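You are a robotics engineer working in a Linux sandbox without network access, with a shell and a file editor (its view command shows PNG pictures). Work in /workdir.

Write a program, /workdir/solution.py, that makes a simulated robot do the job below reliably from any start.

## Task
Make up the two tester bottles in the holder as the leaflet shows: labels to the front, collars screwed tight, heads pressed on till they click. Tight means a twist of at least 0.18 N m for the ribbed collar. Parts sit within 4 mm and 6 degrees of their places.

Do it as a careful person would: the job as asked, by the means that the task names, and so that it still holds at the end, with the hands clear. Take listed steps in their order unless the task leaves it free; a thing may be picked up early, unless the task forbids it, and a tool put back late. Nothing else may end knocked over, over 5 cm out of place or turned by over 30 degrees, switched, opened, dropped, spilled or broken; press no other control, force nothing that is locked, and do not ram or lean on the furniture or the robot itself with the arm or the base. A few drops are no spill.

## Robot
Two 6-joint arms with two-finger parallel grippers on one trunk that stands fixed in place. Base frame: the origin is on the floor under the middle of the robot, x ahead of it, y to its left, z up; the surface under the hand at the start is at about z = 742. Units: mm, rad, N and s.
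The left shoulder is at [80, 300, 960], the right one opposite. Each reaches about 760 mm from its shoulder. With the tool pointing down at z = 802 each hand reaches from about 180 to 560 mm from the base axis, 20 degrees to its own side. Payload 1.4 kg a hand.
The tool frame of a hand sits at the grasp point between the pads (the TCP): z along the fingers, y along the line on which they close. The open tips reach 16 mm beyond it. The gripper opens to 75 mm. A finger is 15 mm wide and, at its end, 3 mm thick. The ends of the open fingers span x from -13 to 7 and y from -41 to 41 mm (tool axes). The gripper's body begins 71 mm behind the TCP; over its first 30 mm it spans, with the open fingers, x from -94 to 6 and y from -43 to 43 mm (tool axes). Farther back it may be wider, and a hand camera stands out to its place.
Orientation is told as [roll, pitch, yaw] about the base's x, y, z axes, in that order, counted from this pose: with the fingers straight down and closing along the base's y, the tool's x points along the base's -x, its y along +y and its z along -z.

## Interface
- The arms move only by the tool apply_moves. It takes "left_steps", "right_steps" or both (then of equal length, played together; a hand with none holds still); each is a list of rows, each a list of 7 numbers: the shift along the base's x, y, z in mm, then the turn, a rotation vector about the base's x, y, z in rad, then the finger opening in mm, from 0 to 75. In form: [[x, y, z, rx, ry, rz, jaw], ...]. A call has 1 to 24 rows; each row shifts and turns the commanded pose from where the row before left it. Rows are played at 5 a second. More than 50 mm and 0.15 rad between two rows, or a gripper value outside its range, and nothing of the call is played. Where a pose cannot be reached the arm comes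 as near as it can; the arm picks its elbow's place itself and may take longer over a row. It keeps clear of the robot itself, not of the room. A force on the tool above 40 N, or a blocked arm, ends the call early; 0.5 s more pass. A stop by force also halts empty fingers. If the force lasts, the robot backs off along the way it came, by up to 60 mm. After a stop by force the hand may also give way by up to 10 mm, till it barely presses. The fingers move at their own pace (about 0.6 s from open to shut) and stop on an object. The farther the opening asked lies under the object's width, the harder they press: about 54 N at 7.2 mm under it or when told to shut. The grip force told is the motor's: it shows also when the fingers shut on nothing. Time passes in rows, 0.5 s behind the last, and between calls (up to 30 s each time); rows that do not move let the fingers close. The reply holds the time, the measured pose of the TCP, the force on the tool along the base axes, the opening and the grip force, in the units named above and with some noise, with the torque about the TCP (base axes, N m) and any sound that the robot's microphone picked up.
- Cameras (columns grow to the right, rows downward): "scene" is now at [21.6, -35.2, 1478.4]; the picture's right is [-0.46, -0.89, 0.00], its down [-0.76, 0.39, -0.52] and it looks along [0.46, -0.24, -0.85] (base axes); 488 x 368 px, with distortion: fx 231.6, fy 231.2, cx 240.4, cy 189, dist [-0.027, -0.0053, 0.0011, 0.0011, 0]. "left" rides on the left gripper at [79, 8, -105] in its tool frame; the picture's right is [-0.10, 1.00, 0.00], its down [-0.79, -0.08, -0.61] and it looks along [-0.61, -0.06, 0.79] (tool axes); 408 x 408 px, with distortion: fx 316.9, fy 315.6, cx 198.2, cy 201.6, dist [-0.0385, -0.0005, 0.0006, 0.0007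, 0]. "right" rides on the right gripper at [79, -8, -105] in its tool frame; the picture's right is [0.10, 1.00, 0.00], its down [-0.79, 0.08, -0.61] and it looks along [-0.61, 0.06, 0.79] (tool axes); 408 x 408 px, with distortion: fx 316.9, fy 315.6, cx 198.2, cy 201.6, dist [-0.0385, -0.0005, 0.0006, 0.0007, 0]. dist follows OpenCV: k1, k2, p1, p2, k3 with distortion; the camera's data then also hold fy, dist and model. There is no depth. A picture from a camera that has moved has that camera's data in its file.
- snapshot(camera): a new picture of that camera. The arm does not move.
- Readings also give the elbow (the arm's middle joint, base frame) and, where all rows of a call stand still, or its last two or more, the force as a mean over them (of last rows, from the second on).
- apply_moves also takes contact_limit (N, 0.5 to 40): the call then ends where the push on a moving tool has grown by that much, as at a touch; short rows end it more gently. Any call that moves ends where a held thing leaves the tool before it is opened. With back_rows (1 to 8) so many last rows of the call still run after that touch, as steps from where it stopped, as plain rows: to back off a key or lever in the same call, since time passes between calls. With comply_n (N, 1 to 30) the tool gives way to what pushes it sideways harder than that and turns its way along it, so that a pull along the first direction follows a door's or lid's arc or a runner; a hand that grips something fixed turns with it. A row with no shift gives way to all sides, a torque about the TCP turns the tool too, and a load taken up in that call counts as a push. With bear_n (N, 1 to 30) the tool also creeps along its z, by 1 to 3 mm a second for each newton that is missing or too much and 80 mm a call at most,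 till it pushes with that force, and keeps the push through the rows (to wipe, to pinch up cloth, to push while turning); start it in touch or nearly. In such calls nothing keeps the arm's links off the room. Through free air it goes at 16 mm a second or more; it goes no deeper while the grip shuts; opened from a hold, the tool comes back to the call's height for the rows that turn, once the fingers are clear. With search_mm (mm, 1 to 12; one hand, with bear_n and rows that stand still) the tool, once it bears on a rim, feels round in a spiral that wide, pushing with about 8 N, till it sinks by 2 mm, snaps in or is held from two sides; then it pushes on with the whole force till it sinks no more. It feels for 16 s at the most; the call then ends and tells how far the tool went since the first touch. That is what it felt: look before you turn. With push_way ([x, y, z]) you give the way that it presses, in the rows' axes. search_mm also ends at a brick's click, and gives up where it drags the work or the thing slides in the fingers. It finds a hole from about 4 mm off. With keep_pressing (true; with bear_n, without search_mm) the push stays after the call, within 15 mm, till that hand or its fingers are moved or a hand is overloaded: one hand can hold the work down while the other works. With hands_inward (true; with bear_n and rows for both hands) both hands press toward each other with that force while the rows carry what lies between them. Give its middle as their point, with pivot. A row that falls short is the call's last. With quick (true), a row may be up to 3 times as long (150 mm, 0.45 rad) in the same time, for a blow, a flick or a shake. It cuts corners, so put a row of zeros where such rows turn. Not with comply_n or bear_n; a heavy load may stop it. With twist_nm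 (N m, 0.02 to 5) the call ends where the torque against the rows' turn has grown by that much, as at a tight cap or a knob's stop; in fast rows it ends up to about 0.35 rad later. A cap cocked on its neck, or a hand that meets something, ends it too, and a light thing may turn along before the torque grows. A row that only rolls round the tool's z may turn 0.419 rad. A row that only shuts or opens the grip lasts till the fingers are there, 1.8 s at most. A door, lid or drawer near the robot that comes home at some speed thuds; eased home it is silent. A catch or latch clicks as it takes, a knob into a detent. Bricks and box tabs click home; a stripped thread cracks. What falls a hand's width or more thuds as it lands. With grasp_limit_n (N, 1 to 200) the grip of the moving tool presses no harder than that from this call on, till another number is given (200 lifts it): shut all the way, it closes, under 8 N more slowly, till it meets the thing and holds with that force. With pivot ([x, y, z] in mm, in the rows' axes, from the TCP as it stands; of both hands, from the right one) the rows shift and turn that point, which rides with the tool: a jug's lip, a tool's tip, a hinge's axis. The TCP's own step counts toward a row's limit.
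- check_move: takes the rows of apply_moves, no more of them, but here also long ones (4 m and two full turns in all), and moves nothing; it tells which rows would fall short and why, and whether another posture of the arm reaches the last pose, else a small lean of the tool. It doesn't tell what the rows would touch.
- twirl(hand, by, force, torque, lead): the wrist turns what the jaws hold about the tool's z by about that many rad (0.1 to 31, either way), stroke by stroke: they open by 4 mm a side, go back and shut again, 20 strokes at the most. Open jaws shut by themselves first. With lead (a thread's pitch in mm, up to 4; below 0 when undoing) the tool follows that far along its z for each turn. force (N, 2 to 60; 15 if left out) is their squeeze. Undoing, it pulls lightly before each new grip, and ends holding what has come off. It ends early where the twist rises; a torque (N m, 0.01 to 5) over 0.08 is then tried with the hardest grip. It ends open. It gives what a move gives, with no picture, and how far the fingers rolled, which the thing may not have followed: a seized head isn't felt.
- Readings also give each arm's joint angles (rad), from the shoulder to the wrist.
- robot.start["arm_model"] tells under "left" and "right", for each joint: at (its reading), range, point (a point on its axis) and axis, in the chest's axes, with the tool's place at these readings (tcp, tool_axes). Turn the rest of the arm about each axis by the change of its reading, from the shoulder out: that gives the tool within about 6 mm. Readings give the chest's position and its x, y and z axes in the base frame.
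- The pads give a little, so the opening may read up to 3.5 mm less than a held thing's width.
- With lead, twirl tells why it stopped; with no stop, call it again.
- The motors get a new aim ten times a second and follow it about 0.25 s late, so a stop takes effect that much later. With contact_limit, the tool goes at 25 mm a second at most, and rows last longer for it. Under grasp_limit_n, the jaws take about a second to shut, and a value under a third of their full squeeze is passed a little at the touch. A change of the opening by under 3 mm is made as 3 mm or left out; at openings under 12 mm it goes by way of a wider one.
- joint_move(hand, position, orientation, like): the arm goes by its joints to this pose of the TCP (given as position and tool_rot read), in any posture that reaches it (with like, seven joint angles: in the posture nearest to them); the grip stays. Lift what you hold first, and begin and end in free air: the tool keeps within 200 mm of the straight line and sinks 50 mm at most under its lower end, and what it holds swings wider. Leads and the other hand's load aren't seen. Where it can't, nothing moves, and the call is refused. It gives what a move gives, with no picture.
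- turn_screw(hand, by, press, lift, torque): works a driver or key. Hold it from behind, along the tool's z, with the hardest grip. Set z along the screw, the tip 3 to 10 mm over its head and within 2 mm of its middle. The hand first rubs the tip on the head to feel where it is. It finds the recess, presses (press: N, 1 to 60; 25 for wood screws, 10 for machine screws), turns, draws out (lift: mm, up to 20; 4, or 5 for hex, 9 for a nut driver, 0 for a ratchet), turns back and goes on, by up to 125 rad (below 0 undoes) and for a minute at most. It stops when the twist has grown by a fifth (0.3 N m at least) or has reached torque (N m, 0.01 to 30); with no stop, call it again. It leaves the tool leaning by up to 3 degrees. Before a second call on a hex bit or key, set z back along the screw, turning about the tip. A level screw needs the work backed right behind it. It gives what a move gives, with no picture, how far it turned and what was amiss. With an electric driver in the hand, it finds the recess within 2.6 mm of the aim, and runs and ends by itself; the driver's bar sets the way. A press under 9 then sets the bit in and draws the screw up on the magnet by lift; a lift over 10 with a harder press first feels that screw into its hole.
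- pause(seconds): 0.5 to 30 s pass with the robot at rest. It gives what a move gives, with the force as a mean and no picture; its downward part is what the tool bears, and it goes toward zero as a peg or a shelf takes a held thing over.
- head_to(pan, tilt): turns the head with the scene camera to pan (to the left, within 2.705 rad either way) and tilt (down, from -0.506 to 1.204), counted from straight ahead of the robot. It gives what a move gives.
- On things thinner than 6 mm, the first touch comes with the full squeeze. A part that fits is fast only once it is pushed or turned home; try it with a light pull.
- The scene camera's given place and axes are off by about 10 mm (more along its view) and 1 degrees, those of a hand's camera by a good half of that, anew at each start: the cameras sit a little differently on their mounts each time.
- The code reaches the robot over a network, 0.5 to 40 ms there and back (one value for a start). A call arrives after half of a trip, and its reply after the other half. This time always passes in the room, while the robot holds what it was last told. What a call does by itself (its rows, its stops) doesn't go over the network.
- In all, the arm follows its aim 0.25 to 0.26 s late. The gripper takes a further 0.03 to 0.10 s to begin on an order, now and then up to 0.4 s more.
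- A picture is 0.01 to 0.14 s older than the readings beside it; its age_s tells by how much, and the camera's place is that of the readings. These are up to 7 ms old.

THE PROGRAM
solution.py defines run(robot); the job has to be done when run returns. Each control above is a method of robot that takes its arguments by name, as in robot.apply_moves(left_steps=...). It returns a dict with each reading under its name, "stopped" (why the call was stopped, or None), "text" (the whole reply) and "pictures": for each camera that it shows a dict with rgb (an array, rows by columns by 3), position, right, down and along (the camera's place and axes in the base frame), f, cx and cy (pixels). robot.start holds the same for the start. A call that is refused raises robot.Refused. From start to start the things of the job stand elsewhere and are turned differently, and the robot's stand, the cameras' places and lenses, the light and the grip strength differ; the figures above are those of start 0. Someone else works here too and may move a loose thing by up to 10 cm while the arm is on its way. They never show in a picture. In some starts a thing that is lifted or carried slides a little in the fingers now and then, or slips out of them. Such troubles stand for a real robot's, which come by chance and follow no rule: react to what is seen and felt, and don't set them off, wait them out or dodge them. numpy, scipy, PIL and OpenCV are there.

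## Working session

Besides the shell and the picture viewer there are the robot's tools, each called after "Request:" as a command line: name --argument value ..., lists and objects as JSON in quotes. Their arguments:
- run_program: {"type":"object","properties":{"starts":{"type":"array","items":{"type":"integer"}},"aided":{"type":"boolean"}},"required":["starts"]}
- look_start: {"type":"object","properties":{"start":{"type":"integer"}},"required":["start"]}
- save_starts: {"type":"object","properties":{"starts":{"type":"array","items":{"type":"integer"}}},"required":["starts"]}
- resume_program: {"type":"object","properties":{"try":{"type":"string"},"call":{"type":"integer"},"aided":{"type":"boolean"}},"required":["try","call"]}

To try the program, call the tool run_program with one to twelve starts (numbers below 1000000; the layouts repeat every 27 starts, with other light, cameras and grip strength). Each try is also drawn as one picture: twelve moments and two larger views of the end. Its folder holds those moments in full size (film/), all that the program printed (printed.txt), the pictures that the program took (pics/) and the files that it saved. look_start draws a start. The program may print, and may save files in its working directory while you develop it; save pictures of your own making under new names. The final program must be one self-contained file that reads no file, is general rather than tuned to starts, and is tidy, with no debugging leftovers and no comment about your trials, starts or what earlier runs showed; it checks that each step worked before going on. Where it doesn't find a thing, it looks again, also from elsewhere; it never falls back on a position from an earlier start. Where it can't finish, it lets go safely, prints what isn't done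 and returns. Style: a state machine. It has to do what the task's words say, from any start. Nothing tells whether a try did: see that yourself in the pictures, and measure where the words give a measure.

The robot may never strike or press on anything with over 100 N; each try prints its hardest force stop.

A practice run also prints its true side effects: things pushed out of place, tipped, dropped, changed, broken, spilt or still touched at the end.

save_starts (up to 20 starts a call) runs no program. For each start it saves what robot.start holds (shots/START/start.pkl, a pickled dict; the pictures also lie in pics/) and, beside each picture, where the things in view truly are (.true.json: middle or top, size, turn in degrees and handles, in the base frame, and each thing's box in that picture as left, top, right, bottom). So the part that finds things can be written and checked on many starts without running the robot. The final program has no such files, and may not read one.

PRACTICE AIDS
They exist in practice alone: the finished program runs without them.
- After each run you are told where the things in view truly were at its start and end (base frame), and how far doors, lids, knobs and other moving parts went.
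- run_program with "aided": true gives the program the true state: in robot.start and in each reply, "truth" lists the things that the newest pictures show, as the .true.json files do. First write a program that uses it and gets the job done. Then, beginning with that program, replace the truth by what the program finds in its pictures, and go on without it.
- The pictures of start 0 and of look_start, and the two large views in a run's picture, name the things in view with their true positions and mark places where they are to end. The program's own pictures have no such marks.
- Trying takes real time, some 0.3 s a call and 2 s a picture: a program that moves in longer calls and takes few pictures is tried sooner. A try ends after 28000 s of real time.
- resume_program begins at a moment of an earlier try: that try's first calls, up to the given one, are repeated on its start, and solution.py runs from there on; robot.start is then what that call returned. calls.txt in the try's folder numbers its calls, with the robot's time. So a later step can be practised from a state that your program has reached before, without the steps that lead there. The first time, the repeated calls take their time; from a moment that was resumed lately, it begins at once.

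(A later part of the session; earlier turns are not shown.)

```bash
cd /workdir && cat src/a_geometry.py src/b_shapes.py
```

```text
"""Makes up the two tester bottles: bottles, neck rings, pumps, collars, heads.

The arms' readings are some millimetres and degrees off, so one Kalman filter (World) holds the
errors of both arms and all cameras together with the pose of every thing. Each picture updates
it by matching the edges of the things' known shapes. Planner finds grips and free paths in that
world, and Job is the state machine that works through the leaflet and checks every step.
Units: mm, rad, N. Poses are 4 x 4 matrices, twists are (turn, shift).
"""
import collections
import functools
import itertools
from dataclasses import dataclass
from enum import Enum, auto

import cv2
import numpy as np
from scipy.sparse.csgraph import dijkstra
from scipy.spatial import ConvexHull
from scipy.spatial.transform import Rotation

# ------------------------------------------------------------------------------------ geometry

DEG = np.pi / 180
X, Y, Z = np.eye(3)


def unit(v):
    return v / (np.linalg.norm(v, axis=-1, keepdims=True) + 1e-12)


def wrap(angle):
    return (angle + np.pi) % (2 * np.pi) - np.pi


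def angle_between(a, b):
    return np.arccos(np.clip(np.sum(unit(a) * unit(b), -1), -1, 1))


def pose(axes=np.eye(3), at=(0, 0, 0)):
    result = np.zeros(np.broadcast_shapes(np.shape(axes)[:-2], np.shape(at)[:-1]) + (4, 4))
    result[..., :3, :3], result[..., :3, 3], result[..., 3, 3] = axes, at, 1
    return result


def shift(by):
    return pose(at=by)


def turn(axis, angle):
    """Pose, or poses for many angles, turned about a unit axis through the origin."""
    k, angle = np.cross(np.eye(3), axis), np.asarray(angle, float)[..., None, None]
    return pose(np.eye(3) + np.sin(angle) * k + (1 - np.cos(angle)) * (k @ k))


def turn_about(point, axis, angle):
    return shift(point) @ turn(axis, angle) @ shift(-point)


def origin(T):
    return T[..., :3, 3]


def z_axis(T):
    return T[..., :3, 2]


def heading(T):
    return np.arctan2(T[..., 1, 0], T[..., 0, 0])


def tilt(T):
    return angle_between(z_axis(T), Z)


def inverse(T):
    axes = np.swapaxes(T[..., :3, :3], -1, -2)
    return pose(axes, -(axes @ T[..., :3, 3:])[..., 0])


def carry(T, points):
    """The points of frame T, or of many frames, in the outer frame."""
    points = np.asarray(points, float)
    at = origin(T) if points.ndim == 1 else origin(T)[..., None, :]
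    return points @ np.swapaxes(T[..., :3, :3], -1, -2) + at


def from_twist(twist):
    return pose(Rotation.from_rotvec(twist[..., :3]).as_matrix(), twist[..., 3:])


def to_twist(T):
    return np.concatenate([Rotation.from_matrix(T[..., :3, :3]).as_rotvec(), origin(T)], -1)


def step_between(start, end):
    """Turn and shift from one pose to another, both along the outer axes."""
    return np.concatenate([to_twist(end @ inverse(start))[..., :3], origin(end) - origin(start)], -1)


def stepped(start, step):
    return pose((from_twist(step) @ start)[..., :3, :3], origin(start) + step[..., 3:])


def aligned(T, direction, about=None):
    """T, turned the shortest way about a point so that its z runs along the direction."""
    axis = unit(np.cross(z_axis(T), direction) + 1e-9 * T[:3, 0])
    return turn_about(origin(T) if about is None else about, axis, angle_between(z_axis(T), direction)) @ T


def adjoint(T):
    """Maps a small twist in frame T to the twist about the outer origin."""
    axes = T[:3, :3]
    return np.block([[axes, np.zeros((3, 3))], [np.cross(origin(T), axes.T).T, axes]])


def spread(degrees, mm):
    """Standard deviations of a twist."""
    return np.concatenate([np.ones(3) * degrees * DEG, np.ones(3) * mm])


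# ---------------------------------------------------------------------------------- kinematics

POINTING_DOWN = pose(np.diag([-1.0, 1.0, -1.0]))
SHOULDER_AXIS, SHOULDER_OFFSET = np.array([60.0, 300.0, 960.0]), 20.0
UPPER_ARM, FOREARM, FOREARM_CRANK, WRIST_LINK = 264.0, 252.2, 0.2402, 74.0
WRIST_IN_TOOL = np.array([-44.4, 0.0, -166.2])
JOINT_LOW = np.array([-2.583, -1.536, 0.5, -1.536, 0.035, -2.059])
JOINT_HIGH = np.array([3.019, 2.059, 3.054, 1.536, 3.107, 2.059])
LINK_KG = np.array([1.4, 1.0, 0.45, 0.4, 0.7])


def leaning(azimuth, lean):
    """Tool orientation whose fingers lean from straight down toward an azimuth."""
    return turn(Z, azimuth) @ turn(Y, -np.asarray(lean)) @ POINTING_DOWN


def link_frames(side, joints):
    """Frames of shoulder axis, upper arm, forearm, wrist link, wrist and tool; side is +1 for left."""
    q = np.moveaxis(joints, -1, 0)
    column = shift(SHOULDER_AXIS * [1, side, 1]) @ turn(Z, -side * q[0])
    upper = column @ shift(SHOULDER_OFFSET * X) @ turn(Y, q[1])
    fore = upper @ shift(UPPER_ARM * Z) @ turn(Y, q[2] - FOREARM_CRANK)
    link = fore @ shift(FOREARM * Z) @ turn(Y, q[3] + FOREARM_CRANK)
    wrist = link @ shift(WRIST_LINK * Z) @ turn(X, -side * (q[4] - np.pi / 2))
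    return column, upper, fore, link, wrist, wrist @ turn(Z, -side * q[5]) @ shift(-WRIST_IN_TOOL)


def joints_for(side, tool):
    """Joint angles for tool poses; out of reach, the elbow comes out beyond its limit."""
    wrist = carry(tool, WRIST_IN_TOOL) - SHOULDER_AXIS * [1, side, 1]
    azimuth = np.arctan2(wrist[..., 1], wrist[..., 0])
    in_plane = turn(Z, -azimuth) @ tool
    pitch = np.arctan2(in_plane[..., 0, 2], in_plane[..., 2, 2]) % (2 * np.pi)
    swing = np.arcsin(np.clip(in_plane[..., 1, 2], -1, 1))
    out = np.hypot(wrist[..., 0], wrist[..., 1]) - SHOULDER_OFFSET - WRIST_LINK * np.sin(pitch)
    up = wrist[..., 2] - WRIST_LINK * np.cos(pitch)
    cosine = np.clip((out ** 2 + up ** 2 - UPPER_ARM ** 2 - FOREARM ** 2) / (2 * UPPER_ARM * FOREARM), -1, 1)
    bend = np.arccos(cosine)
    shoulder = np.arctan2(out, up) - np.arctan2(FOREARM * np.sin(bend), UPPER_ARM + FOREARM * cosine)
    elbow = bend + FOREARM_CRANK
    roll = heading(turn(X, swing) @ turn(Y, -pitch) @ in_plane)
    return np.stack([-side * azimuth, shoulder, elbow, pitch - shoulder - elbow,
                     np.pi / 2 + side * swing, -side * roll], -1)


def joint_room(joints):
    return np.minimum(joints - JOINT_LOW, JOINT_HIGH - joints).min(-1)


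def gravity_torques(side, joints):
    """Rough torque of the arm's own weight on each joint, in N m."""
    _, upper, fore, link, wrist, _ = link_frames(side, joints)
    masses = np.stack([carry(upper, UPPER_ARM / 2 * Z), carry(fore, FOREARM / 2 * Z), origin(link),
                       origin(wrist), carry(wrist, 85 * Z)], -2)
    torques = np.zeros(np.shape(joints))
    for joint, frame, axis in ((1, upper, Y), (2, fore, Y), (3, link, Y), (4, wrist, -side * X)):
        lever = LINK_KG[joint - 1:] @ (masses[..., joint - 1:, :] - origin(frame)[..., None, :])
        torques[..., joint] = np.sum(np.cross(lever, -9.81e-3 * Z) * (frame[..., :3, :3] @ axis), -1)
    return torques


# -------------------------------------------------------------------------------------- shapes

# Tone of each paint against the wooden top, and its spread: log brightness, green, warmth.
PAINTS = {
    "other": ((0.5, -0.04, -0.17), (0.55, 0.08, 0.12)),
    "wood": ((0.0, 0.0, 0.0), (0.13, 0.02, 0.03)),
    "board": ((-0.25, -0.06, -0.25), (0.18, 0.02, 0.04)),
    "plate": ((0.15, -0.05, -0.22), (0.2, 0.02, 0.05)),
    "pocket": ((-0.27, -0.05, -0.23), (0.25, 0.02, 0.05)),
    "yellow": ((-0.03, 0.25, 0.22), (0.2, 0.09, 0.11)),
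    "green": ((-0.25, 0.47, -0.32), (0.27, 0.13, 0.08)),
    "pink": ((0.03, -0.46, 0.01), (0.27, 0.12, 0.06)),
    "white": ((0.5, -0.05, -0.18), (0.28, 0.025, 0.04)),
    "label": ((0.55, -0.04, -0.16), (0.28, 0.06, 0.05)),
    "band": ((-0.2, -0.04, -0.2), (0.3, 0.12, 0.07)),
    "black": ((-0.7, -0.05, -0.18), (0.3, 0.025, 0.05)),
}
PAINT = {name: index for index, name in enumerate(PAINTS)}
PAINT_TONE, PAINT_SPREAD = np.moveaxis(np.array(list(PAINTS.values())), 1, 0)
SKYLIGHT = 0.55
CORNERS = np.array(list(itertools.product((-1, 1), repeat=3)), float)


def ray_span(planes, eye, rays):
    """Where rays enter and leave a convex body, and through which planes."""
    rate = rays @ planes[:, :3].T + 1e-12
    reach = -(planes[:, :3] @ eye + planes[:, 3]) / rate
    enter, leave = np.where(rate < 0, reach, -np.inf), np.where(rate > 0, reach, np.inf)
    return enter.max(1), leave.min(1), enter.argmax(1), leave.argmin(1)


@dataclass
class Solid:
    """A convex body, perhaps with a convex bore. An edge row is point, tangent, rounding, length."""
    paint: str
    corners: np.ndarray
    planes: np.ndarray
    edges: np.ndarray
    bore: np.ndarray = None

    def placed(self, T):
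        def moved(planes):
            return None if planes is None else planes @ inverse(T)
        edges = np.hstack([carry(T, self.edges[:, :3]), self.edges[:, 3:6] @ T[:3, :3].T, self.edges[:, 6:]])
        return Solid(self.paint, carry(T, self.corners), moved(self.planes), edges, moved(self.bore))

    def distance(self, points):
        outside = (points @ self.planes[:, :3].T + self.planes[:, 3]).max(-1)
        if self.bore is None:
            return outside
        return np.maximum(outside, -(points @ self.bore[:, :3].T + self.bore[:, 3]).max(-1))

    def hit(self, eye, rays, shrink):
        """Distance along each ray to the body, made thinner by shrink, and the normal there."""
        thinner = np.array([0, 0, 0, shrink])
        enter, leave, face, _ = ray_span(self.planes + thinner, eye, rays)
        normal = self.planes[face, :3]
        if self.bore is not None:
            bore_enter, bore_leave, _, wall = ray_span(self.bore - thinner, eye, rays)
            inside = (bore_enter <= enter) & (enter < bore_leave)
            enter = np.where(inside, bore_leave, enter)
            normal = np.where(inside[:, None], -self.bore[wall, :3], normal)
        return np.where((0 < enter) & (enter < leave), enter, np.inf), normal


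def bounding_planes(corners, normals, rounding=0.0):
    return np.column_stack([normals, -(corners @ normals.T).max(0) - rounding])


def compass(count):
    angles = np.arange(count) * 2 * np.pi / count
    return np.column_stack([np.cos(angles), np.sin(angles), np.zeros(count)])


def straight_edge(start, end, radii=(0.0, 0.0)):
    """Edge rows along a sharp edge, or along both outlines of a rod."""
    start, end = np.asarray(start, float), np.asarray(end, float)
    length = np.linalg.norm(end - start)
    count = int(np.clip(length / 1.2, 1, 50))
    part = (np.arange(count) + 0.5) / count
    rows = np.column_stack([start + np.outer(part, end - start), np.tile(unit(end - start), (count, 1)),
                            np.interp(part, (0, 1), radii), np.full(count, length / count)])
    return np.vstack([rows, rows * [1, 1, 1, 1, 1, 1, -1, 1]]) if any(radii) else rows


def round_edge(radius, height):
    count = int(5 * radius)
    out = compass(count)
    return np.column_stack([radius * out + height * Z, np.cross(Z, out), np.zeros(count),
                            np.full(count, 2 * np.pi * radius / count)])


def box_edges(corners):
    return [straight_edge(a, b) for a, b in itertools.combinations(corners, 2)
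            if np.count_nonzero(a - b) == 1 and np.linalg.norm(a - b) > 1]


def block(paint, centre, size, wall=None):
    """A box; with a wall, it is open at top and bottom."""
    corners = centre + CORNERS * np.array(size) / 2
    edges, bore = box_edges(corners), None
    if wall:
        inner = corners - CORNERS * [wall, wall, 0]
        edges, bore = edges + box_edges(inner), bounding_planes(inner, compass(4))
    return Solid(paint, corners, bounding_planes(corners, np.vstack([np.eye(3), -np.eye(3)])), np.vstack(edges), bore)


def sticker(paint, centre, size):
    """A flat patch; one of its sizes is zero."""
    solid = block(paint, centre, np.maximum(size, 0.3))
    solid.edges = np.vstack(box_edges(np.unique(centre + CORNERS * size / 2, axis=0)))
    return solid


def barrel(paint, bottom, top, radius, top_radius=None, bore=None, rims=(True, True)):
    """A cylinder, cone or tube about the z axis."""
    top_radius = top_radius or radius
    out = compass(24)
    corners = np.vstack([radius * out + bottom * Z, top_radius * out + top * Z])
    normals = np.vstack([unit(out + Z * (radius - top_radius) / (top - bottom)), Z, -Z])
    edges = [straight_edge(bottom * Z, top * Z, (radius, top_radius))]
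    edges += itertools.compress([round_edge(radius, bottom), round_edge(top_radius, top)], rims)
    if bore:
        edges += [round_edge(bore, bottom), round_edge(bore, top)]
    return Solid(paint, corners, bounding_planes(corners, normals), np.vstack(edges),
                 bounding_planes(bore * out, out) if bore else None)


def pipe(paint, start, end, radius, rims):
    start, end = np.array(start, float), np.array(end, float)
    return barrel(paint, 0, np.linalg.norm(end - start), radius, rims=rims).placed(aligned(shift(start), end - start))


def hull(paint, corners, outline=()):
    edges = [straight_edge(a, b) for a, b in zip(outline, outline[1:])]
    planes = np.unique(ConvexHull(corners).equations.round(5), axis=0)
    return Solid(paint, np.array(corners, float), planes, np.vstack(edges + [np.zeros((0, 8))]))


def beads(start, end, radius, end_radius=None):
    """A row of balls (centre, radius), which stand in for a moving body when room is checked."""
    ends = np.array([[*start, radius], [*end, end_radius or radius]], float)
    return np.linspace(*ends, int(np.linalg.norm(ends[1, :3] - ends[0, :3]) / max(ends[:, 3].mean(), 5)) + 2)


class Shape:
    """Some solids, the first of which has the paint that the thing is best told by."""

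    def __init__(self, solids, balls=()):
        self.solids, self.paint = solids, PAINT[solids[0].paint]
        self.balls = np.vstack([np.zeros((0, 4)), *balls])
        self.edges = np.vstack([solid.edges for solid in solids])
        self.corners = np.vstack([solid.corners for solid in solids])
        self.box = bounding_planes(self.corners, np.vstack([np.eye(3), -np.eye(3)]))
        self.middle = (self.corners.min(0) + self.corners.max(0)) / 2
        self.round = np.isclose(*np.ptp(self.corners, axis=0)[:2])

    def distance(self, points, matters=np.inf):
        """Lower bound of the points' distances, worked out in detail where it is under matters."""
        result = (np.abs(points - self.middle) + self.box[:3, 3] + self.middle).max(-1)
        near = result < matters
        if near.any():
            result[near] = np.min([solid.distance(points[near]) for solid in self.solids], 0)
        return result


# Every thing has its origin in the middle of its foot; its front faces along -x.
PLATE_TOP, POCKET_TOP, POCKET_X, POCKET_Y = 12.0, 52.0, 5.0, 50.0
BOARD_TOP, RACK_TOP, RACK_X, RACK_HOLE_Y = 8.0, 168.0, 48.3, 35.0
SHOULDER_TOP, NECK_TOP = 130.0, 160.0
FLANGE, STEM_STEP, STEM_TOP = 148.0, 176.0, 186.0

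HOLDER = Shape([sticker("yellow", (-39.5, 0, PLATE_TOP + 0.1), (21.6, 120.3, 0)),
                block("plate", (0, 0, 5.8), (99.7, 219, 11.6)),
                *(block("pocket", (POCKET_X, y, 32), (54, 72, 40), wall=5.65) for y in (POCKET_Y, -POCKET_Y))])
BOTTLE_BOARD = Shape([block("board", (0, 0, 4), (160, 190, BOARD_TOP))])
RACK_BOARD = Shape([block("board", (0, 0, 4), (160, 210, BOARD_TOP))])
RACK = Shape([block("board", (RACK_X, 0, RACK_TOP - 1.5), (36, 150, 3.5)),
              *(block("board", (RACK_X, y, 86.5), (35.2, 5.7, 157)) for y in (72.1, -72.1))])
PUMP_BOARD = Shape(RACK_BOARD.solids + RACK.solids)
PUMP = Shape([barrel("white", 0, 106, 2.55, rims=(True, False)), barrel("white", 106, 116, 2.55, 6.9, rims=()),
              barrel("white", 116, FLANGE, 6.9, rims=()), barrel("white", FLANGE, 150, 11.6),
              barrel("white", 150, STEM_STEP, 5.9), barrel("white", STEM_STEP, 184.5, 4.3, rims=()),
              barrel("white", 184.5, STEM_TOP, 4.3, 3, rims=(False, True))],
             [beads(2 * Z, 110 * Z, 3), beads(118 * Z, 180 * Z, 7), [(0, 0, 149, 10)]])
COLLAR = Shape([barrel("white", 0, 18, 16, bore=13, rims=(True, False)),
                barrel("white", 18, 20, 16, bore=6.3, rims=(False, True))],
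               [beads(11 * out + 5 * Z, 11 * out + 15 * Z, 5) for out in compass(8)])
HEAD = Shape([barrel("black", 0, 11, 8.3, rims=(True, False)), barrel("black", 11, 21, 12, rims=(True, False)),
              barrel("black", 21, 22, 12, 11.2, rims=(False, True)),
              pipe("black", (-11.5, 0, 16.5), (-30.5, 0, 16.5), 3.5, ()),
              pipe("black", (-30, 0, 16.6), (-36.3, 0, 12.6), 3.4, (False, True))],
             [[(0, 0, 8, 8), (0, 0, 13, 12)], beads((-14, 0, 16.5), (-35, 0, 14), 4)])


def bottle_body(paint, wide=9.9, narrow=3.7):
    """A box with widely rounded sides and shoulder, and a narrowly rounded foot."""
    posts = np.array([(1, 1, 0), (-1, 1, 0), (-1, -1, 0), (1, -1, 0)]) * (19 - wide, 28 - wide, 0)
    top, foot = posts + (SHOULDER_TOP - wide) * Z, posts + narrow * Z
    normals = unit(np.vstack([compass(24), *(compass(16) + up * Z for up in (-1, 0.5, 1.5)), Z, -Z]))
    foot_rim = (foot[:, None] + (wide - narrow) * compass(48)).reshape(-1, 3)
    planes = np.minimum(bounding_planes(top, normals, wide), bounding_planes(foot_rim, normals, narrow))
    edges = []
    for i, out in enumerate((wide - narrow) * compass(4)):
        edges += [straight_edge(foot[i], top[i], (wide, wide)), straight_edge(top[i - 1], top[i], (wide, wide)),
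                  straight_edge(foot[i - 1] + out, foot[i] + out, (narrow, narrow))]
    return Solid(paint, (CORNERS + Z) * (19, 28, SHOULDER_TOP / 2), planes, np.vstack(edges))


def bottle_shape(paint):
    return Shape([bottle_body(paint), barrel(paint, SHOULDER_TOP - 0.1, NECK_TOP, 11.8, bore=8.5),
                  sticker("label", (-19.3, 0, 77.7), (0, 38, 54.8)), sticker("band", (-19.3, 0, 110.7), (0, 38, 11.1))],
                 [beads((x, y, 10), (x, y, 120), 10) for x in (-9, 9) for y in (-18, 0, 18)]
                 + [beads(135 * Z, 148 * Z, 12)])


def ring_shape(paint):
    return Shape([barrel(paint, 0.15, 11.85, 18.35, bore=13.4)], [[(*(14 * out + 6 * Z), 5) for out in compass(12)]])


# The robot's own parts: a finger (at zero opening) and the palm in the tool's frame, then the links.
FINGER_OUTLINE = np.array([(6.4, 24.16, -52.4), (6, 7.53, -11.81), (5.94, 2.65, 15.72), (4.69, 0.25, 16.34),
                           (-7.51, -0.33, 13.21), (-52.4, 2.21, -37.57)])
FINGER_WAIST = [(6, 7.53, -11.81), (6, 1.1, -11.81), (-29.6, 0.92, -11.81), (-29.6, 4.5, -11.81)]
FINGER_ROOT = [(6.4, 24.16, -52.4), (6, 2.5, -52.4), (-66, 3, -52.4), (-66, 20, -52.4)]


def finger_shape(side):
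    mirror = np.array([1, side, 1])
    tip = np.vstack([FINGER_OUTLINE[2:5], [(-7.5, 2.4, 13.2)], FINGER_WAIST]) * mirror
    balls = np.vstack([beads((4, 1.5, 14), (2.5, 4, -12), 2, 3.5), beads((-6, 1.5, 12), (-26, 3, -12), 2, 3),
                       beads((-1, 1.5, 14), (-12, 4, -12), 2, 3.5), beads((2, 5, -17), (-4, 13, -56), 4, 11),
                       beads((-15, 5, -17), (-30, 13, -56), 4, 11), beads((-30, 4, -17), (-58, 13, -56), 4, 11),
                       beads((-72, 13, -63), (-90, 13, -66), 11)])
    return Shape([hull("black", tip, FINGER_OUTLINE * mirror),
                  hull("black", np.vstack([FINGER_WAIST, FINGER_ROOT]) * mirror),
                  hull("black", ((-46, 13.5, -62) + CORNERS * (52.5, 11, 10)) * mirror)], [balls * [1, side, 1, 1]])


FINGERS = {side: finger_shape(side) for side in (1, -1)}
PALM = Shape([block("black", (-44, 0, -76), (101, 88, 30)), pipe("black", (-44, 0, -195), (-44, 0, -90), 30, ())],
             [beads((x, -30, -77), (x, 30, -77), 16) for x in (-8, -32, -56, -80)]
             + [beads((-44, 0, -110), (-44, 0, -180), 33), [(-80, 0, -100, 18)]])
HAND_CAMERA = Shape([block("black", (84, 0, -115), (40, 44, 40)), pipe("black", (-16, 0, -118), (80, 0, -118), 12, ())],
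                    [[(84, 0, -113, 26)], beads((-10, 0, -118), (65, 0, -118), 12)])
LINKS = [Shape([barrel("other", -radius, length + radius, radius)], [beads(0 * Z, length * Z, radius)])
         for length, radius in ((UPPER_ARM, 50), (FOREARM, 45), (WRIST_LINK - 30, 52))]
SHOULDER_POST = Shape([barrel("other", -260, 150, 60)])
TABLE = Shape([block("wood", (500, 0, -50), (1400, 2400, 100))])
BACKDROP = Shape([block("other", (445, 0, 300), (400, 2400, 600))])
```

```bash
cd /workdir && cat src/c_vision.py src/d_world.py
```

```text
# -------------------------------------------------------------------------------------- vision

OPPONENTS = np.array([[1 / 3, 1 / 3, 1 / 3], [-0.5, 1, -0.5], [0.5, 0, -0.5]], np.float32)


def sample(image, pixels):
    flat = pixels.reshape(len(pixels), -1, 2).astype(np.float32)
    values = cv2.remap(image, flat, None, cv2.INTER_LINEAR, borderMode=cv2.BORDER_REPLICATE)
    return values.reshape(pixels.shape[:-1] + image.shape[2:])


class Picture:
    """One picture with its lens; points and rays are in the camera's frame."""

    def __init__(self, camera, data):
        self.camera = camera
        left, _, right = np.linalg.svd(np.column_stack([data["right"], data["down"], data["along"]]))
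        self.read_pose = pose(left @ right, data["position"])
        self.focal = np.array([data["f"], data.get("fy", data["f"])])
        self.centre = np.array([data["cx"], data["cy"]])
        self.distortion = np.array(data.get("dist", np.zeros(5)), float)
        self.size = np.array(data["rgb"].shape[1::-1])
        self.colour = cv2.GaussianBlur(np.asarray(data["rgb"], np.float32), (0, 0), 0.7)
        self.tone = np.log(self.colour + 12) @ OPPONENTS.T

    def distort(self, flat):
        k1, k2, p1, p2, k3 = self.distortion
        x, y = flat[..., 0], flat[..., 1]
        r2 = np.minimum(x * x + y * y, 3.0)
        scale = 1 + r2 * (k1 + r2 * (k2 + r2 * k3))
        return np.stack([x * scale + 2 * p1 * x * y + p2 * (r2 + 2 * x * x),
                         y * scale + 2 * p2 * x * y + p1 * (r2 + 2 * y * y)], -1)

    def project(self, points):
        flat = np.clip(points[..., :2] / np.maximum(points[..., 2:], 1e-3), -9, 9)
        return self.distort(flat) * self.focal + self.centre

    def rays(self, pixels):
        flat = wanted = (pixels - self.centre) / self.focal
        for _ in range(6):
            flat = flat + wanted - self.distort(flat)
        return unit(np.concatenate([flat, np.ones_like(flat[..., :1])], -1))

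    def shows(self, pixels, border=4):
        return np.all((pixels > border) & (pixels < self.size - 1 - border), -1)


def cast(bodies, eye, rays, shrink=0.0):
    """What each ray meets among (shape, pose) bodies: distance, paint, normal, and body and solid number."""
    depth, normal = np.full(len(rays), np.inf), np.zeros((len(rays), 3))
    paint, source = np.zeros(len(rays), int), np.full((len(rays), 2), -1)
    for body, (shape, T) in enumerate(bodies):
        local_eye, local_rays = carry(inverse(T), eye), rays @ T[:3, :3]
        enter, leave, _, _ = ray_span(shape.box, local_eye, local_rays)
        near = np.flatnonzero((enter < leave) & (leave > 0) & (enter < depth))
        for number, solid in enumerate(shape.solids if len(near) else ()):
            reach, facing = solid.hit(local_eye, local_rays[near], shrink)
            closer = reach < depth[near]
            rows = near[closer]
            depth[rows], normal[rows] = reach[closer], facing[closer] @ T[:3, :3].T
            paint[rows], source[rows] = PAINT[solid.paint], (body, number)
    return depth, paint, normal, source


def lit(paint, normal):
    """The tone of painted faces under the light from above."""
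    return PAINT_TONE[paint] + SKYLIGHT * (normal[..., 2:] - 1) * X


class Outline:
    """The edge points that some bodies should show in a picture, and the contrast due across each."""
    SPACING = 2.5

    def __init__(self, picture, camera, subjects, bodies, shadows=()):
        eye, to_camera = origin(camera), inverse(camera)
        edges = np.vstack([shape.edges for shape, _ in subjects])
        owner = np.concatenate([np.full(len(shape.edges), i) for i, (shape, _) in enumerate(subjects)])
        point = np.vstack([carry(T, shape.edges[:, :3]) for shape, T in subjects])
        tangent = np.vstack([shape.edges[:, 3:6] @ T[:3, :3].T for shape, T in subjects])
        rounding = edges[:, 6:7]
        across = np.cross(tangent, point - eye)
        sine = np.clip(rounding / (np.linalg.norm(across, axis=1, keepdims=True) + 1e-9), -1, 1)
        point = point + rounding * (unit(across) * np.sqrt(1 - sine ** 2) + np.cross(tangent, unit(across)) * sine)
        reach = np.linalg.norm(point - eye, axis=1)
        across = np.cross(tangent, unit(point - eye))
        length = edges[:, 7] * np.linalg.norm(across, axis=1) * picture.focal[0] / reach
        chosen = np.arange(len(point)) * 0.618034 % 1 < length / self.SPACING
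        keep = np.flatnonzero(chosen & picture.shows(picture.project(carry(to_camera, point))))
        keep = keep[cast(bodies, eye, unit(point[keep] - eye), shrink=0.6)[0] > reach[keep] - 0.5]

        ray, aside = unit(point[keep] - eye), unit(across[keep]) * np.maximum(1.3 / picture.focal[0], 0.8 / reach[keep, None])
        (depth_a, paint_a, normal_a, source_a), (depth_b, paint_b, normal_b, source_b) = (
            cast(bodies, eye, unit(ray + side * aside)) for side in (1, -1))
        apart = np.abs(np.minimum(depth_a, 1e4) - np.minimum(depth_b, 1e4)) > 8
        creased = np.sum(normal_a * normal_b, 1) < 0.6
        one_solid = np.all(source_a == source_b, 1)
        real = ((paint_a != paint_b) | apart | creased) & ~(one_solid & (rounding[keep, 0] != 0))
        real &= np.minimum(depth_a, depth_b) > reach[keep] - 25
        contrast = lit(paint_a, normal_a) - lit(paint_b, normal_b)
        keep = keep[real]

        self.picture, self.owner, self.reach = picture, owner[keep], reach[keep]
        self.contrast = contrast[real]
        self.variance = (PAINT_SPREAD[paint_a] ** 2 + PAINT_SPREAD[paint_b] ** 2)[real] + (0.3 * self.contrast) ** 2
        for shadow in shadows:
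            self.variance[:, 0] += 2 * np.exp(-np.sum((point[keep] - shadow) ** 2, 1) / 22 ** 2)
        self.outward = np.where(depth_a > depth_b, 1.0, -1.0)[real] * ~one_solid[real]
        local = carry(to_camera, point[keep])
        self.pixel = picture.project(local)
        by_shift = np.stack([picture.project(local + 0.01 * axis) - self.pixel for axis in camera[:3, :3]], -1) * 100
        self.by_twist = np.concatenate([np.cross(point[keep, None], by_shift), by_shift], -1)
        self.along = unit(np.einsum("nij,nj->ni", by_shift, tangent[keep]))
        self.normal = self.along[:, ::-1] * [1, -1]

    def __len__(self):
        return len(self.owner)

    def rough_match(self, rows, pixels, blur):
        """How well each trial placing of some edge points shows their contrast in a blurred picture."""
        tone = cv2.GaussianBlur(self.picture.tone, (0, 0), blur)
        probe = self.normal[rows] * (blur + 0.5)
        telling = self.contrast[rows] / self.variance[rows]
        vague = 1 / (np.sum(telling * self.contrast[rows], 1) + 1)
        seen = sample(tone, pixels + probe) - sample(tone, pixels - probe)
        return np.tanh(vague * (3 * np.einsum("knc,nc->kn", seen, telling) + 7 * vague * np.abs(seen[..., 0])))

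    def crossings(self, width):
        """The picture's edges within width of each point, along its normal: offsets and their merit."""
        steps = np.arange(-width - 2, width + 2.1, 0.5)
        line = self.pixel[:, None] + steps[:, None] * self.normal[:, None]
        colour = np.mean([sample(self.picture.colour, line + k * self.along[:, None]) for k in (-1.2, 0, 1.2)], 0)
        slope = np.linalg.norm(colour[:, 2:] - colour[:, :-2], axis=2)
        before, here, after = slope[:, 2:-4], slope[:, 3:-3], slope[:, 4:-2]
        offset = steps[4:-4] + 0.25 * np.clip((before - after) / (before - 2 * here + after - 1e-6), -1, 1)
        tone = np.log(colour + 12) @ OPPONENTS.T
        seen = tone[:, 8:] - tone[:, :-8]
        misfit = np.sum((seen - 0.8 * self.contrast[:, None]) ** 2 / self.variance[:, None], 2)
        strongest = cv2.dilate(here, np.ones((1, 13)))
        merit = here ** 2 / (here ** 2 + 16) * here / (strongest + 1e-6) / (1 + (misfit / 7) ** 2)
        return offset, merit * ((here >= before) & (here > after))


# --------------------------------------------------------------------------------------- world

BENCH_FRONT = 170.0
COLOURS = ("green", "pink")


class Thing:
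    """Something on the bench. Its pose counts from the hand that holds it, or else from the room."""

    def __init__(self, world, name, shape):
        self.world, self.name, self.shape = world, name, shape
        self.slot = world.allot(np.zeros(6))
        self.nominal, self.hand, self.known = np.eye(4), None, False

    @property
    def local(self):
        return self.nominal @ from_twist(self.world.state[self.slot])

    @property
    def pose(self):
        return self.hand.pose @ self.local if self.hand else self.local

    def bodies(self):
        return [(self.shape, self.pose)]

    def jacobian(self):
        result = self.hand.jacobian() if self.hand else np.zeros((6, len(self.world.state)))
        result[:, self.slot] = adjoint(self.pose)
        return result


class Arm:
    """An arm's readings and the errors that lie between them and its true pose."""
    PLAY = np.array([0.08, 0.08, 0.1, 0.14, 0.14, 0.2]) * DEG
    SAG_PER_NM = np.array([0, 0.02, 0.02, 0.33, 0.8, 0]) * DEG

    def __init__(self, world, name, start):
        self.world, self.name, self.side = world, name, 1 if name == "left" else -1
        self.zeros = world.allot(np.array([1, 1, 1, 2.5, 2.5, 2.5]) * DEG)
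        self.sag = world.allot(np.array([0, 0.05, 0.08, 0.3, 0.5, 0]) * DEG)
        self.play = world.allot(self.PLAY)
        self.footing = world.allot(spread((0.4, 0.8, 0.4), 8))
        self.mount = world.allot(spread(0.35, (4, 4, 7)))
        self.foot = shift(SHOULDER_AXIS * [1, self.side, 1])
        self.joints = None
        self.take_readings(start)
        self.read_mount = inverse(self.read_pose) @ Picture(name, start["pictures"][name]).read_pose

    def take_readings(self, reply):
        axes = Rotation.from_euler("xyz", reply[self.name + "_tool_rot"]).as_matrix()
        self.gap = reply[self.name + "_finger_gap"]
        self.move_to(pose(axes, reply[self.name + "_position"]) @ POINTING_DOWN)

    def move_to(self, read_pose):
        joints = joints_for(self.side, read_pose)
        if self.joints is not None:
            travel = np.abs(joints - self.joints)
            self.world.fade(self.play, self.PLAY, np.exp(-(travel + 0.3 * travel.max()) / 0.15 - 0.004))
        self.read_pose, self.joints = read_pose, joints

    def joint_errors(self, joints):
        state = self.world.state
        return state[self.zeros] + state[self.play] + (self.SAG_PER_NM + state[self.sag]) * gravity_torques(self.side, joints)

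    def stand(self):
        return self.foot @ from_twist(self.world.state[self.footing]) @ inverse(self.foot)

    def frames(self, joints):
        """True frames of the links and the tool at these joint readings."""
        stand = self.stand()
        return [stand @ frame for frame in link_frames(self.side, joints + self.joint_errors(joints))]

    def solve(self, tool):
        """Joint readings at which the tool truly has this pose."""
        joints = joints_for(self.side, inverse(self.stand()) @ tool)
        return joints - self.joint_errors(joints - self.world.state[self.zeros])

    @property
    def pose(self):
        return self.frames(self.joints)[-1]

    def bearing(self, point):
        x, y, _ = point - origin(self.foot)
        return np.arctan2(y, x)

    @property
    def camera_mount(self):
        return self.read_mount @ from_twist(self.world.state[self.mount])

    def bodies(self):
        """The fingers, whose outline the arm's own camera is set by."""
        tool = self.pose
        return [(shape, tool @ shift(side * self.gap / 2 * Y)) for side, shape in FINGERS.items()]

    def bulk(self):
        frames = self.frames(self.joints)
        return self.bodies() + [(PALM, frames[-1]), (HAND_CAMERA, frames[-1]), *zip(LINKS, frames[1:])]

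    def jacobian(self):
        frames = self.frames(self.joints)
        axes = (-self.side * Z, Y, Y, Y, -self.side * X, -self.side * Z)
        by_joint = np.column_stack([adjoint(frame)[:, :3] @ axis for frame, axis in zip(frames[:5] + frames[4:5], axes)])
        result = np.zeros((6, len(self.world.state)))
        result[:, self.zeros] = result[:, self.play] = by_joint
        result[:, self.sag] = by_joint * gravity_torques(self.side, self.joints)
        result[:, self.footing] = adjoint(self.foot)
        return result


@dataclass
class Match:
    """How many edge points of a thing were due in a picture, and what share of them was there."""
    due: int = 0
    share: float = 0.0

    @property
    def good(self):
        return self.due >= 10 and self.share >= 0.55

    @property
    def bad(self):
        return self.due >= 10 and self.share < 0.4


class World:
    """Kalman filter over the errors of arms and cameras and the poses of the things."""

    def __init__(self, start):
        self.state, self.covariance = np.zeros(0), np.zeros((0, 0))
        self.random = np.random.default_rng(0)
        self.arms = {name: Arm(self, name, start) for name in ("left", "right")}
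        self.head_mount = self.allot(spread(0.9, (7, 7, 12)))
        self.things = []
        self.table = self.add("table", TABLE)
        self.holder = self.add("holder", HOLDER)
        self.bottle_board = self.add("bottle board", BOTTLE_BOARD)
        self.pump_board = self.add("pump board", PUMP_BOARD)
        self.fixtures = [self.holder, self.bottle_board, self.pump_board]
        self.bottles = [self.add(colour + " bottle", bottle_shape(colour)) for colour in COLOURS]
        self.rings = [self.add(colour + " ring", ring_shape(colour)) for colour in COLOURS]
        self.pumps, self.collars, self.heads = ([self.add(name, shape) for _ in COLOURS] for name, shape in
                                                (("pump", PUMP), ("collar", COLLAR), ("head", HEAD)))
        self.put(self.table, shift(742 * Z), spread(0, (0, 0, 8)))

    def allot(self, deviations):
        first = len(self.state)
        self.state = np.pad(self.state, (0, len(deviations)))
        self.covariance = np.diag(np.concatenate([np.diag(self.covariance), deviations ** 2]))
        return slice(first, len(self.state))

    def add(self, name, shape):
        self.things.append(Thing(self, name, shape))
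        return self.things[-1]

    def other(self, arm):
        return self.arms["right" if arm.side > 0 else "left"]

    def stack_on(self, base):
        """A base with the parts that stand in line with it."""
        return [thing for thing in self.things if thing.known and not thing.hand
                and np.linalg.norm((origin(thing.pose) - origin(base.pose))[:2]) < 15]

    def remember(self):
        return self.state.copy(), self.covariance.copy(), [(t.nominal, t.hand, t.known) for t in self.things]

    def recall(self, memory):
        self.state, self.covariance = memory[0].copy(), memory[1].copy()
        for thing, kept in zip(self.things, memory[2]):
            thing.nominal, thing.hand, thing.known = kept

    def fade(self, slot, deviations, kept):
        self.state[slot] *= kept
        self.covariance[slot] *= kept[:, None]
        self.covariance[:, slot] *= kept
        self.covariance[slot, slot] += np.diag(deviations ** 2 * (1 - kept ** 2))

    def loosen(self, thing, deviations, frame=None):
        """Admits that a thing may have moved by so much, along and about the axes of a frame."""
        into = np.eye(6) if frame is None else adjoint(inverse(thing.pose) @ frame)
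        self.covariance[thing.slot, thing.slot] += into * deviations ** 2 @ into.T

    def put(self, thing, at, deviations, beside=None, hand=None, frame=None):
        """Takes a thing to be at a pose, known that well from another thing or arm, or from the room."""
        follows = beside.jacobian() if beside else np.zeros((6, len(self.state)))
        change = np.eye(len(self.state))
        change[thing.slot] = adjoint(inverse(at)) @ (follows - hand.jacobian() if hand else follows)
        self.covariance = change @ self.covariance @ change.T
        self.state[thing.slot] = 0
        thing.nominal, thing.hand, thing.known = inverse(hand.pose) @ at if hand else at, hand, True
        self.loosen(thing, deviations, frame)

    def on_bench(self, spots):
        """Whether spots lie on the clear part of the bench, between the robot and the leaflet."""
        behind = (spots - origin(self.holder.pose)[:2]) @ self.holder.pose[:2, 0] * self.holder.known
        return (spots[..., 0] > BENCH_FRONT) & (behind < BACKDROP.corners[:, 0].min() - 20)

    def resting(self, shape, attitudes, spots, headings):
        """Poses of a shape that lies in these attitudes with its middle over these spots: on the table,
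        on a board, or propped on a board's edge."""
        poses = turn(Z, headings) @ attitudes
        ground = np.column_stack([spots, np.full(len(spots), origin(self.table.pose)[2])])
        poses = shift(ground - carry(poses, shape.middle) * [1, 1, 0]) @ poses
        radius = shape.corners[:, 1].max()
        for board in (self.bottle_board, self.pump_board):
            if not board.known or len(shape.balls) == 0:
                continue
            sides = board.shape.box[[0, 1, 3, 4]] @ inverse(board.pose)
            beyond = ground @ sides[:, :3].T + sides[:, 3]
            outward, beyond = sides[beyond.argmax(1), :3], beyond.max(1)
            propped = (0 < beyond) & (beyond < radius) & (tilt(poses) < 0.1) & shape.round
            slope = propped * np.arctan(BOARD_TOP / (0.9 * radius + np.abs(beyond)))
            rise = np.where(beyond <= 0, BOARD_TOP, radius * np.sin(slope))
            poses = stepped(poses, np.hstack([np.cross(Z, outward) * slope[:, None], np.outer(rise, Z)]))
        return poses

    def set_down(self, thing, at, mm):
        """Takes a thing to rest about there; only away from the boards' edges it surely lies level."""
        level = tilt(at) < 0.02 and not any(
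            board.known and abs(np.max(board.shape.box[[0, 1, 3, 4]] @ inverse(board.pose) @ at[:, 3]) - 9) < 16
            for board in (self.bottle_board, self.pump_board) if thing.shape.round)
        sway, rise = (0.1, 0.15) if level else (10, 3)
        self.put(thing, at, spread((sway, sway, 20), (mm, mm, rise)), beside=self.table, frame=shift(origin(at)))

    def relative(self, thing, other, frame):
        return adjoint(inverse(frame)) @ (thing.jacobian() - other.jacobian())

    def doubt(self, thing, other, frame):
        """Standard deviations of a thing's pose against another, as a twist in a frame."""
        rows = self.relative(thing, other, frame)
        return np.sqrt(np.maximum(np.diag(rows @ self.covariance @ rows.T), 0))

    def tie(self, thing, other, at, deviations, frame=None):
        """Uses the knowledge that another thing keeps this one so near to a pose."""
        frame = at if frame is None else frame
        rows = self.relative(thing, other, frame)
        error = to_twist(inverse(frame) @ at @ inverse(thing.pose) @ frame)
        gain = self.covariance @ rows.T @ np.linalg.inv(rows @ self.covariance @ rows.T + np.diag(deviations ** 2))
        self.state = self.state + gain @ error
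        self.covariance = self.covariance - gain @ rows @ self.covariance

    def camera_pose(self, picture):
        if picture.camera in self.arms:
            return self.arms[picture.camera].pose @ self.arms[picture.camera].camera_mount
        return picture.read_pose @ from_twist(self.state[self.head_mount])

    def camera_jacobian(self, picture):
        arm = self.arms.get(picture.camera)
        result = arm.jacobian() if arm else np.zeros((6, len(self.state)))
        result[:, arm.mount if arm else self.head_mount] = adjoint(self.camera_pose(picture))
        return result

    def scenery(self, without=()):
        bodies = [(thing.shape, thing.pose) for thing in self.things if thing.known and thing not in without]
        return bodies + [(BACKDROP, self.holder.pose)] * self.holder.known

    def in_sight(self, camera, without=()):
        """All bodies that may show in a camera's pictures."""
        return self.scenery(without) + [body for arm in self.arms.values() for body in arm.bulk()
                                        if arm.name != camera or body[0] is not HAND_CAMERA]

    def outline(self, picture, subjects):
        """The subjects' outline, the subject of each of its points, and how the state moves the points."""
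        bodies = [(index, body) for index, subject in enumerate(subjects) for body in subject.bodies()]
        outline = Outline(picture, self.camera_pose(picture), [body for _, body in bodies], self.in_sight(picture.camera),
                          [carry(arm.pose, (-15, 0, -18)) for arm in self.arms.values() if arm not in subjects])
        subject_of = np.array([index for index, _ in bodies])[outline.owner]
        camera = self.camera_jacobian(picture)
        motion = np.zeros((len(outline), 2, len(self.state)))
        for index, subject in enumerate(subjects):
            motion[subject_of == index] = outline.by_twist[subject_of == index] @ (subject.jacobian() - camera)
        return outline, subject_of, motion

    def seek(self, picture, subjects):
        """Moves the state, within its doubt, to where the subjects roughly match the picture."""
        outline, subject_of, motion = self.outline(picture, subjects)
        share = np.minimum(1, 90 / np.bincount(subject_of, minlength=1).clip(1))[subject_of]
        rows = np.flatnonzero(self.random.random(len(outline)) < share)
        if len(rows) < 8:
            return
        values, vectors = np.linalg.eigh(self.covariance)
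        root = vectors * np.sqrt(np.maximum(values, 0))
        moves, sizes, ways = np.linalg.svd(motion[rows].reshape(2 * len(rows), -1) @ root, full_matrices=False)
        moves, ways = (moves * sizes)[:, :12], ways[:12]
        pixels = np.percentile(np.abs(moves), 95, axis=0)
        if pixels[0] < 1:
            return
        trials = self.random.normal(size=(1200, 12)) * 1.3 * (pixels > 0.5)
        for _ in range(7):
            trials[0] = trials.mean(0)
            width = np.max(trials.std(0) * pixels)
            placed = outline.pixel[rows] + (trials @ moves.T).reshape(len(trials), -1, 2)
            scores = outline.rough_match(rows, placed, np.clip(width / 3, 0.8, 5)).sum(1) - 0.5 * np.sum(trials ** 2, 1)
            best = trials[np.argsort(-scores)[:16]]
            if width < 1:
                break
            scatter = 0.45 * best.std(0) + 0.15 * trials.std(0)
            trials = best[self.random.integers(16, size=400) ** 2 // 16] + self.random.normal(size=(400, 12)) * scatter
        self.state = self.state + root @ (best[:4].mean(0) @ ways)

    def refine(self, picture, subjects, prior, width):
        """One robust step of the iterated update. Gives the pictures's information and the matches."""
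        outline, subject_of, motion = self.outline(picture, subjects)
        size = len(self.state)
        if not len(outline):
            return np.zeros((size, size)), [Match() for _ in subjects]
        offsets, merits = outline.crossings(width)
        member = subject_of[:, None] == np.arange(len(subjects))
        swelling = member * outline.outward[:, None]
        rows = np.hstack([np.einsum("ni,nij->nj", outline.normal, motion), swelling])
        covariance = np.pad(self.covariance, (0, len(subjects)))
        covariance[size:, size:] = np.eye(len(subjects)) * 0.2 ** 2
        variance = (0.25 ** 2 + (0.15 * picture.focal[0] / outline.reach) ** 2) * (2 + member.sum(0) / 25)[subject_of]
        change = np.pad(self.state - prior, (0, len(subjects)))
        offsets = offsets + (rows @ change)[:, None]
        each = np.arange(len(outline))
        for tolerance in np.geomspace(width / 2, 0.6, 5):
            misses = offsets - (rows @ change)[:, None]
            slack = np.hypot(tolerance, 0.25 * picture.focal[0] / outline.reach)
            votes = merits / (1 + (misses / slack[:, None]) ** 2 / 2) ** 2
            pick = votes.argmax(1)
            weighted = rows.T * (votes[each, pick] / variance)
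            information = weighted @ rows
            change = covariance @ np.linalg.solve(np.eye(len(change)) + information @ covariance,
                                                  weighted @ offsets[each, pick])
        self.state = prior + change[:size]
        found = np.minimum(votes[each, pick] / 0.4, 1)
        own = information[size:, size:] + np.linalg.inv(covariance[size:, size:])
        information = information[:size, :size] - information[:size, size:] @ np.linalg.solve(own, information[size:, :size])
        return information, [Match(int(m.sum()), float(found[m].sum() / max(m.sum(), 1))) for m in member.T]

    def observe(self, picture, subjects, seek=True):
        """Updates the filter from a picture of things or own fingers, leaving out those that don't match."""
        prior, matches = self.state, {}
        while subjects:
            if seek:
                self.seek(picture, subjects)
            for width in (5, 3, 3) if seek else (7, 5, 3, 3):
                information, found = self.refine(picture, subjects, prior, width)
            matches.update(zip(subjects, found))
            doubtful = [s for s in subjects if matches[s].due and not matches[s].good]
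            if not doubtful:
                updated = self.covariance @ np.linalg.inv(np.eye(len(prior)) + information @ self.covariance)
                self.covariance = (updated + updated.T) / 2
                break
            self.state = prior
            subjects = [s for s in subjects if matches[s].good]
        return matches
```

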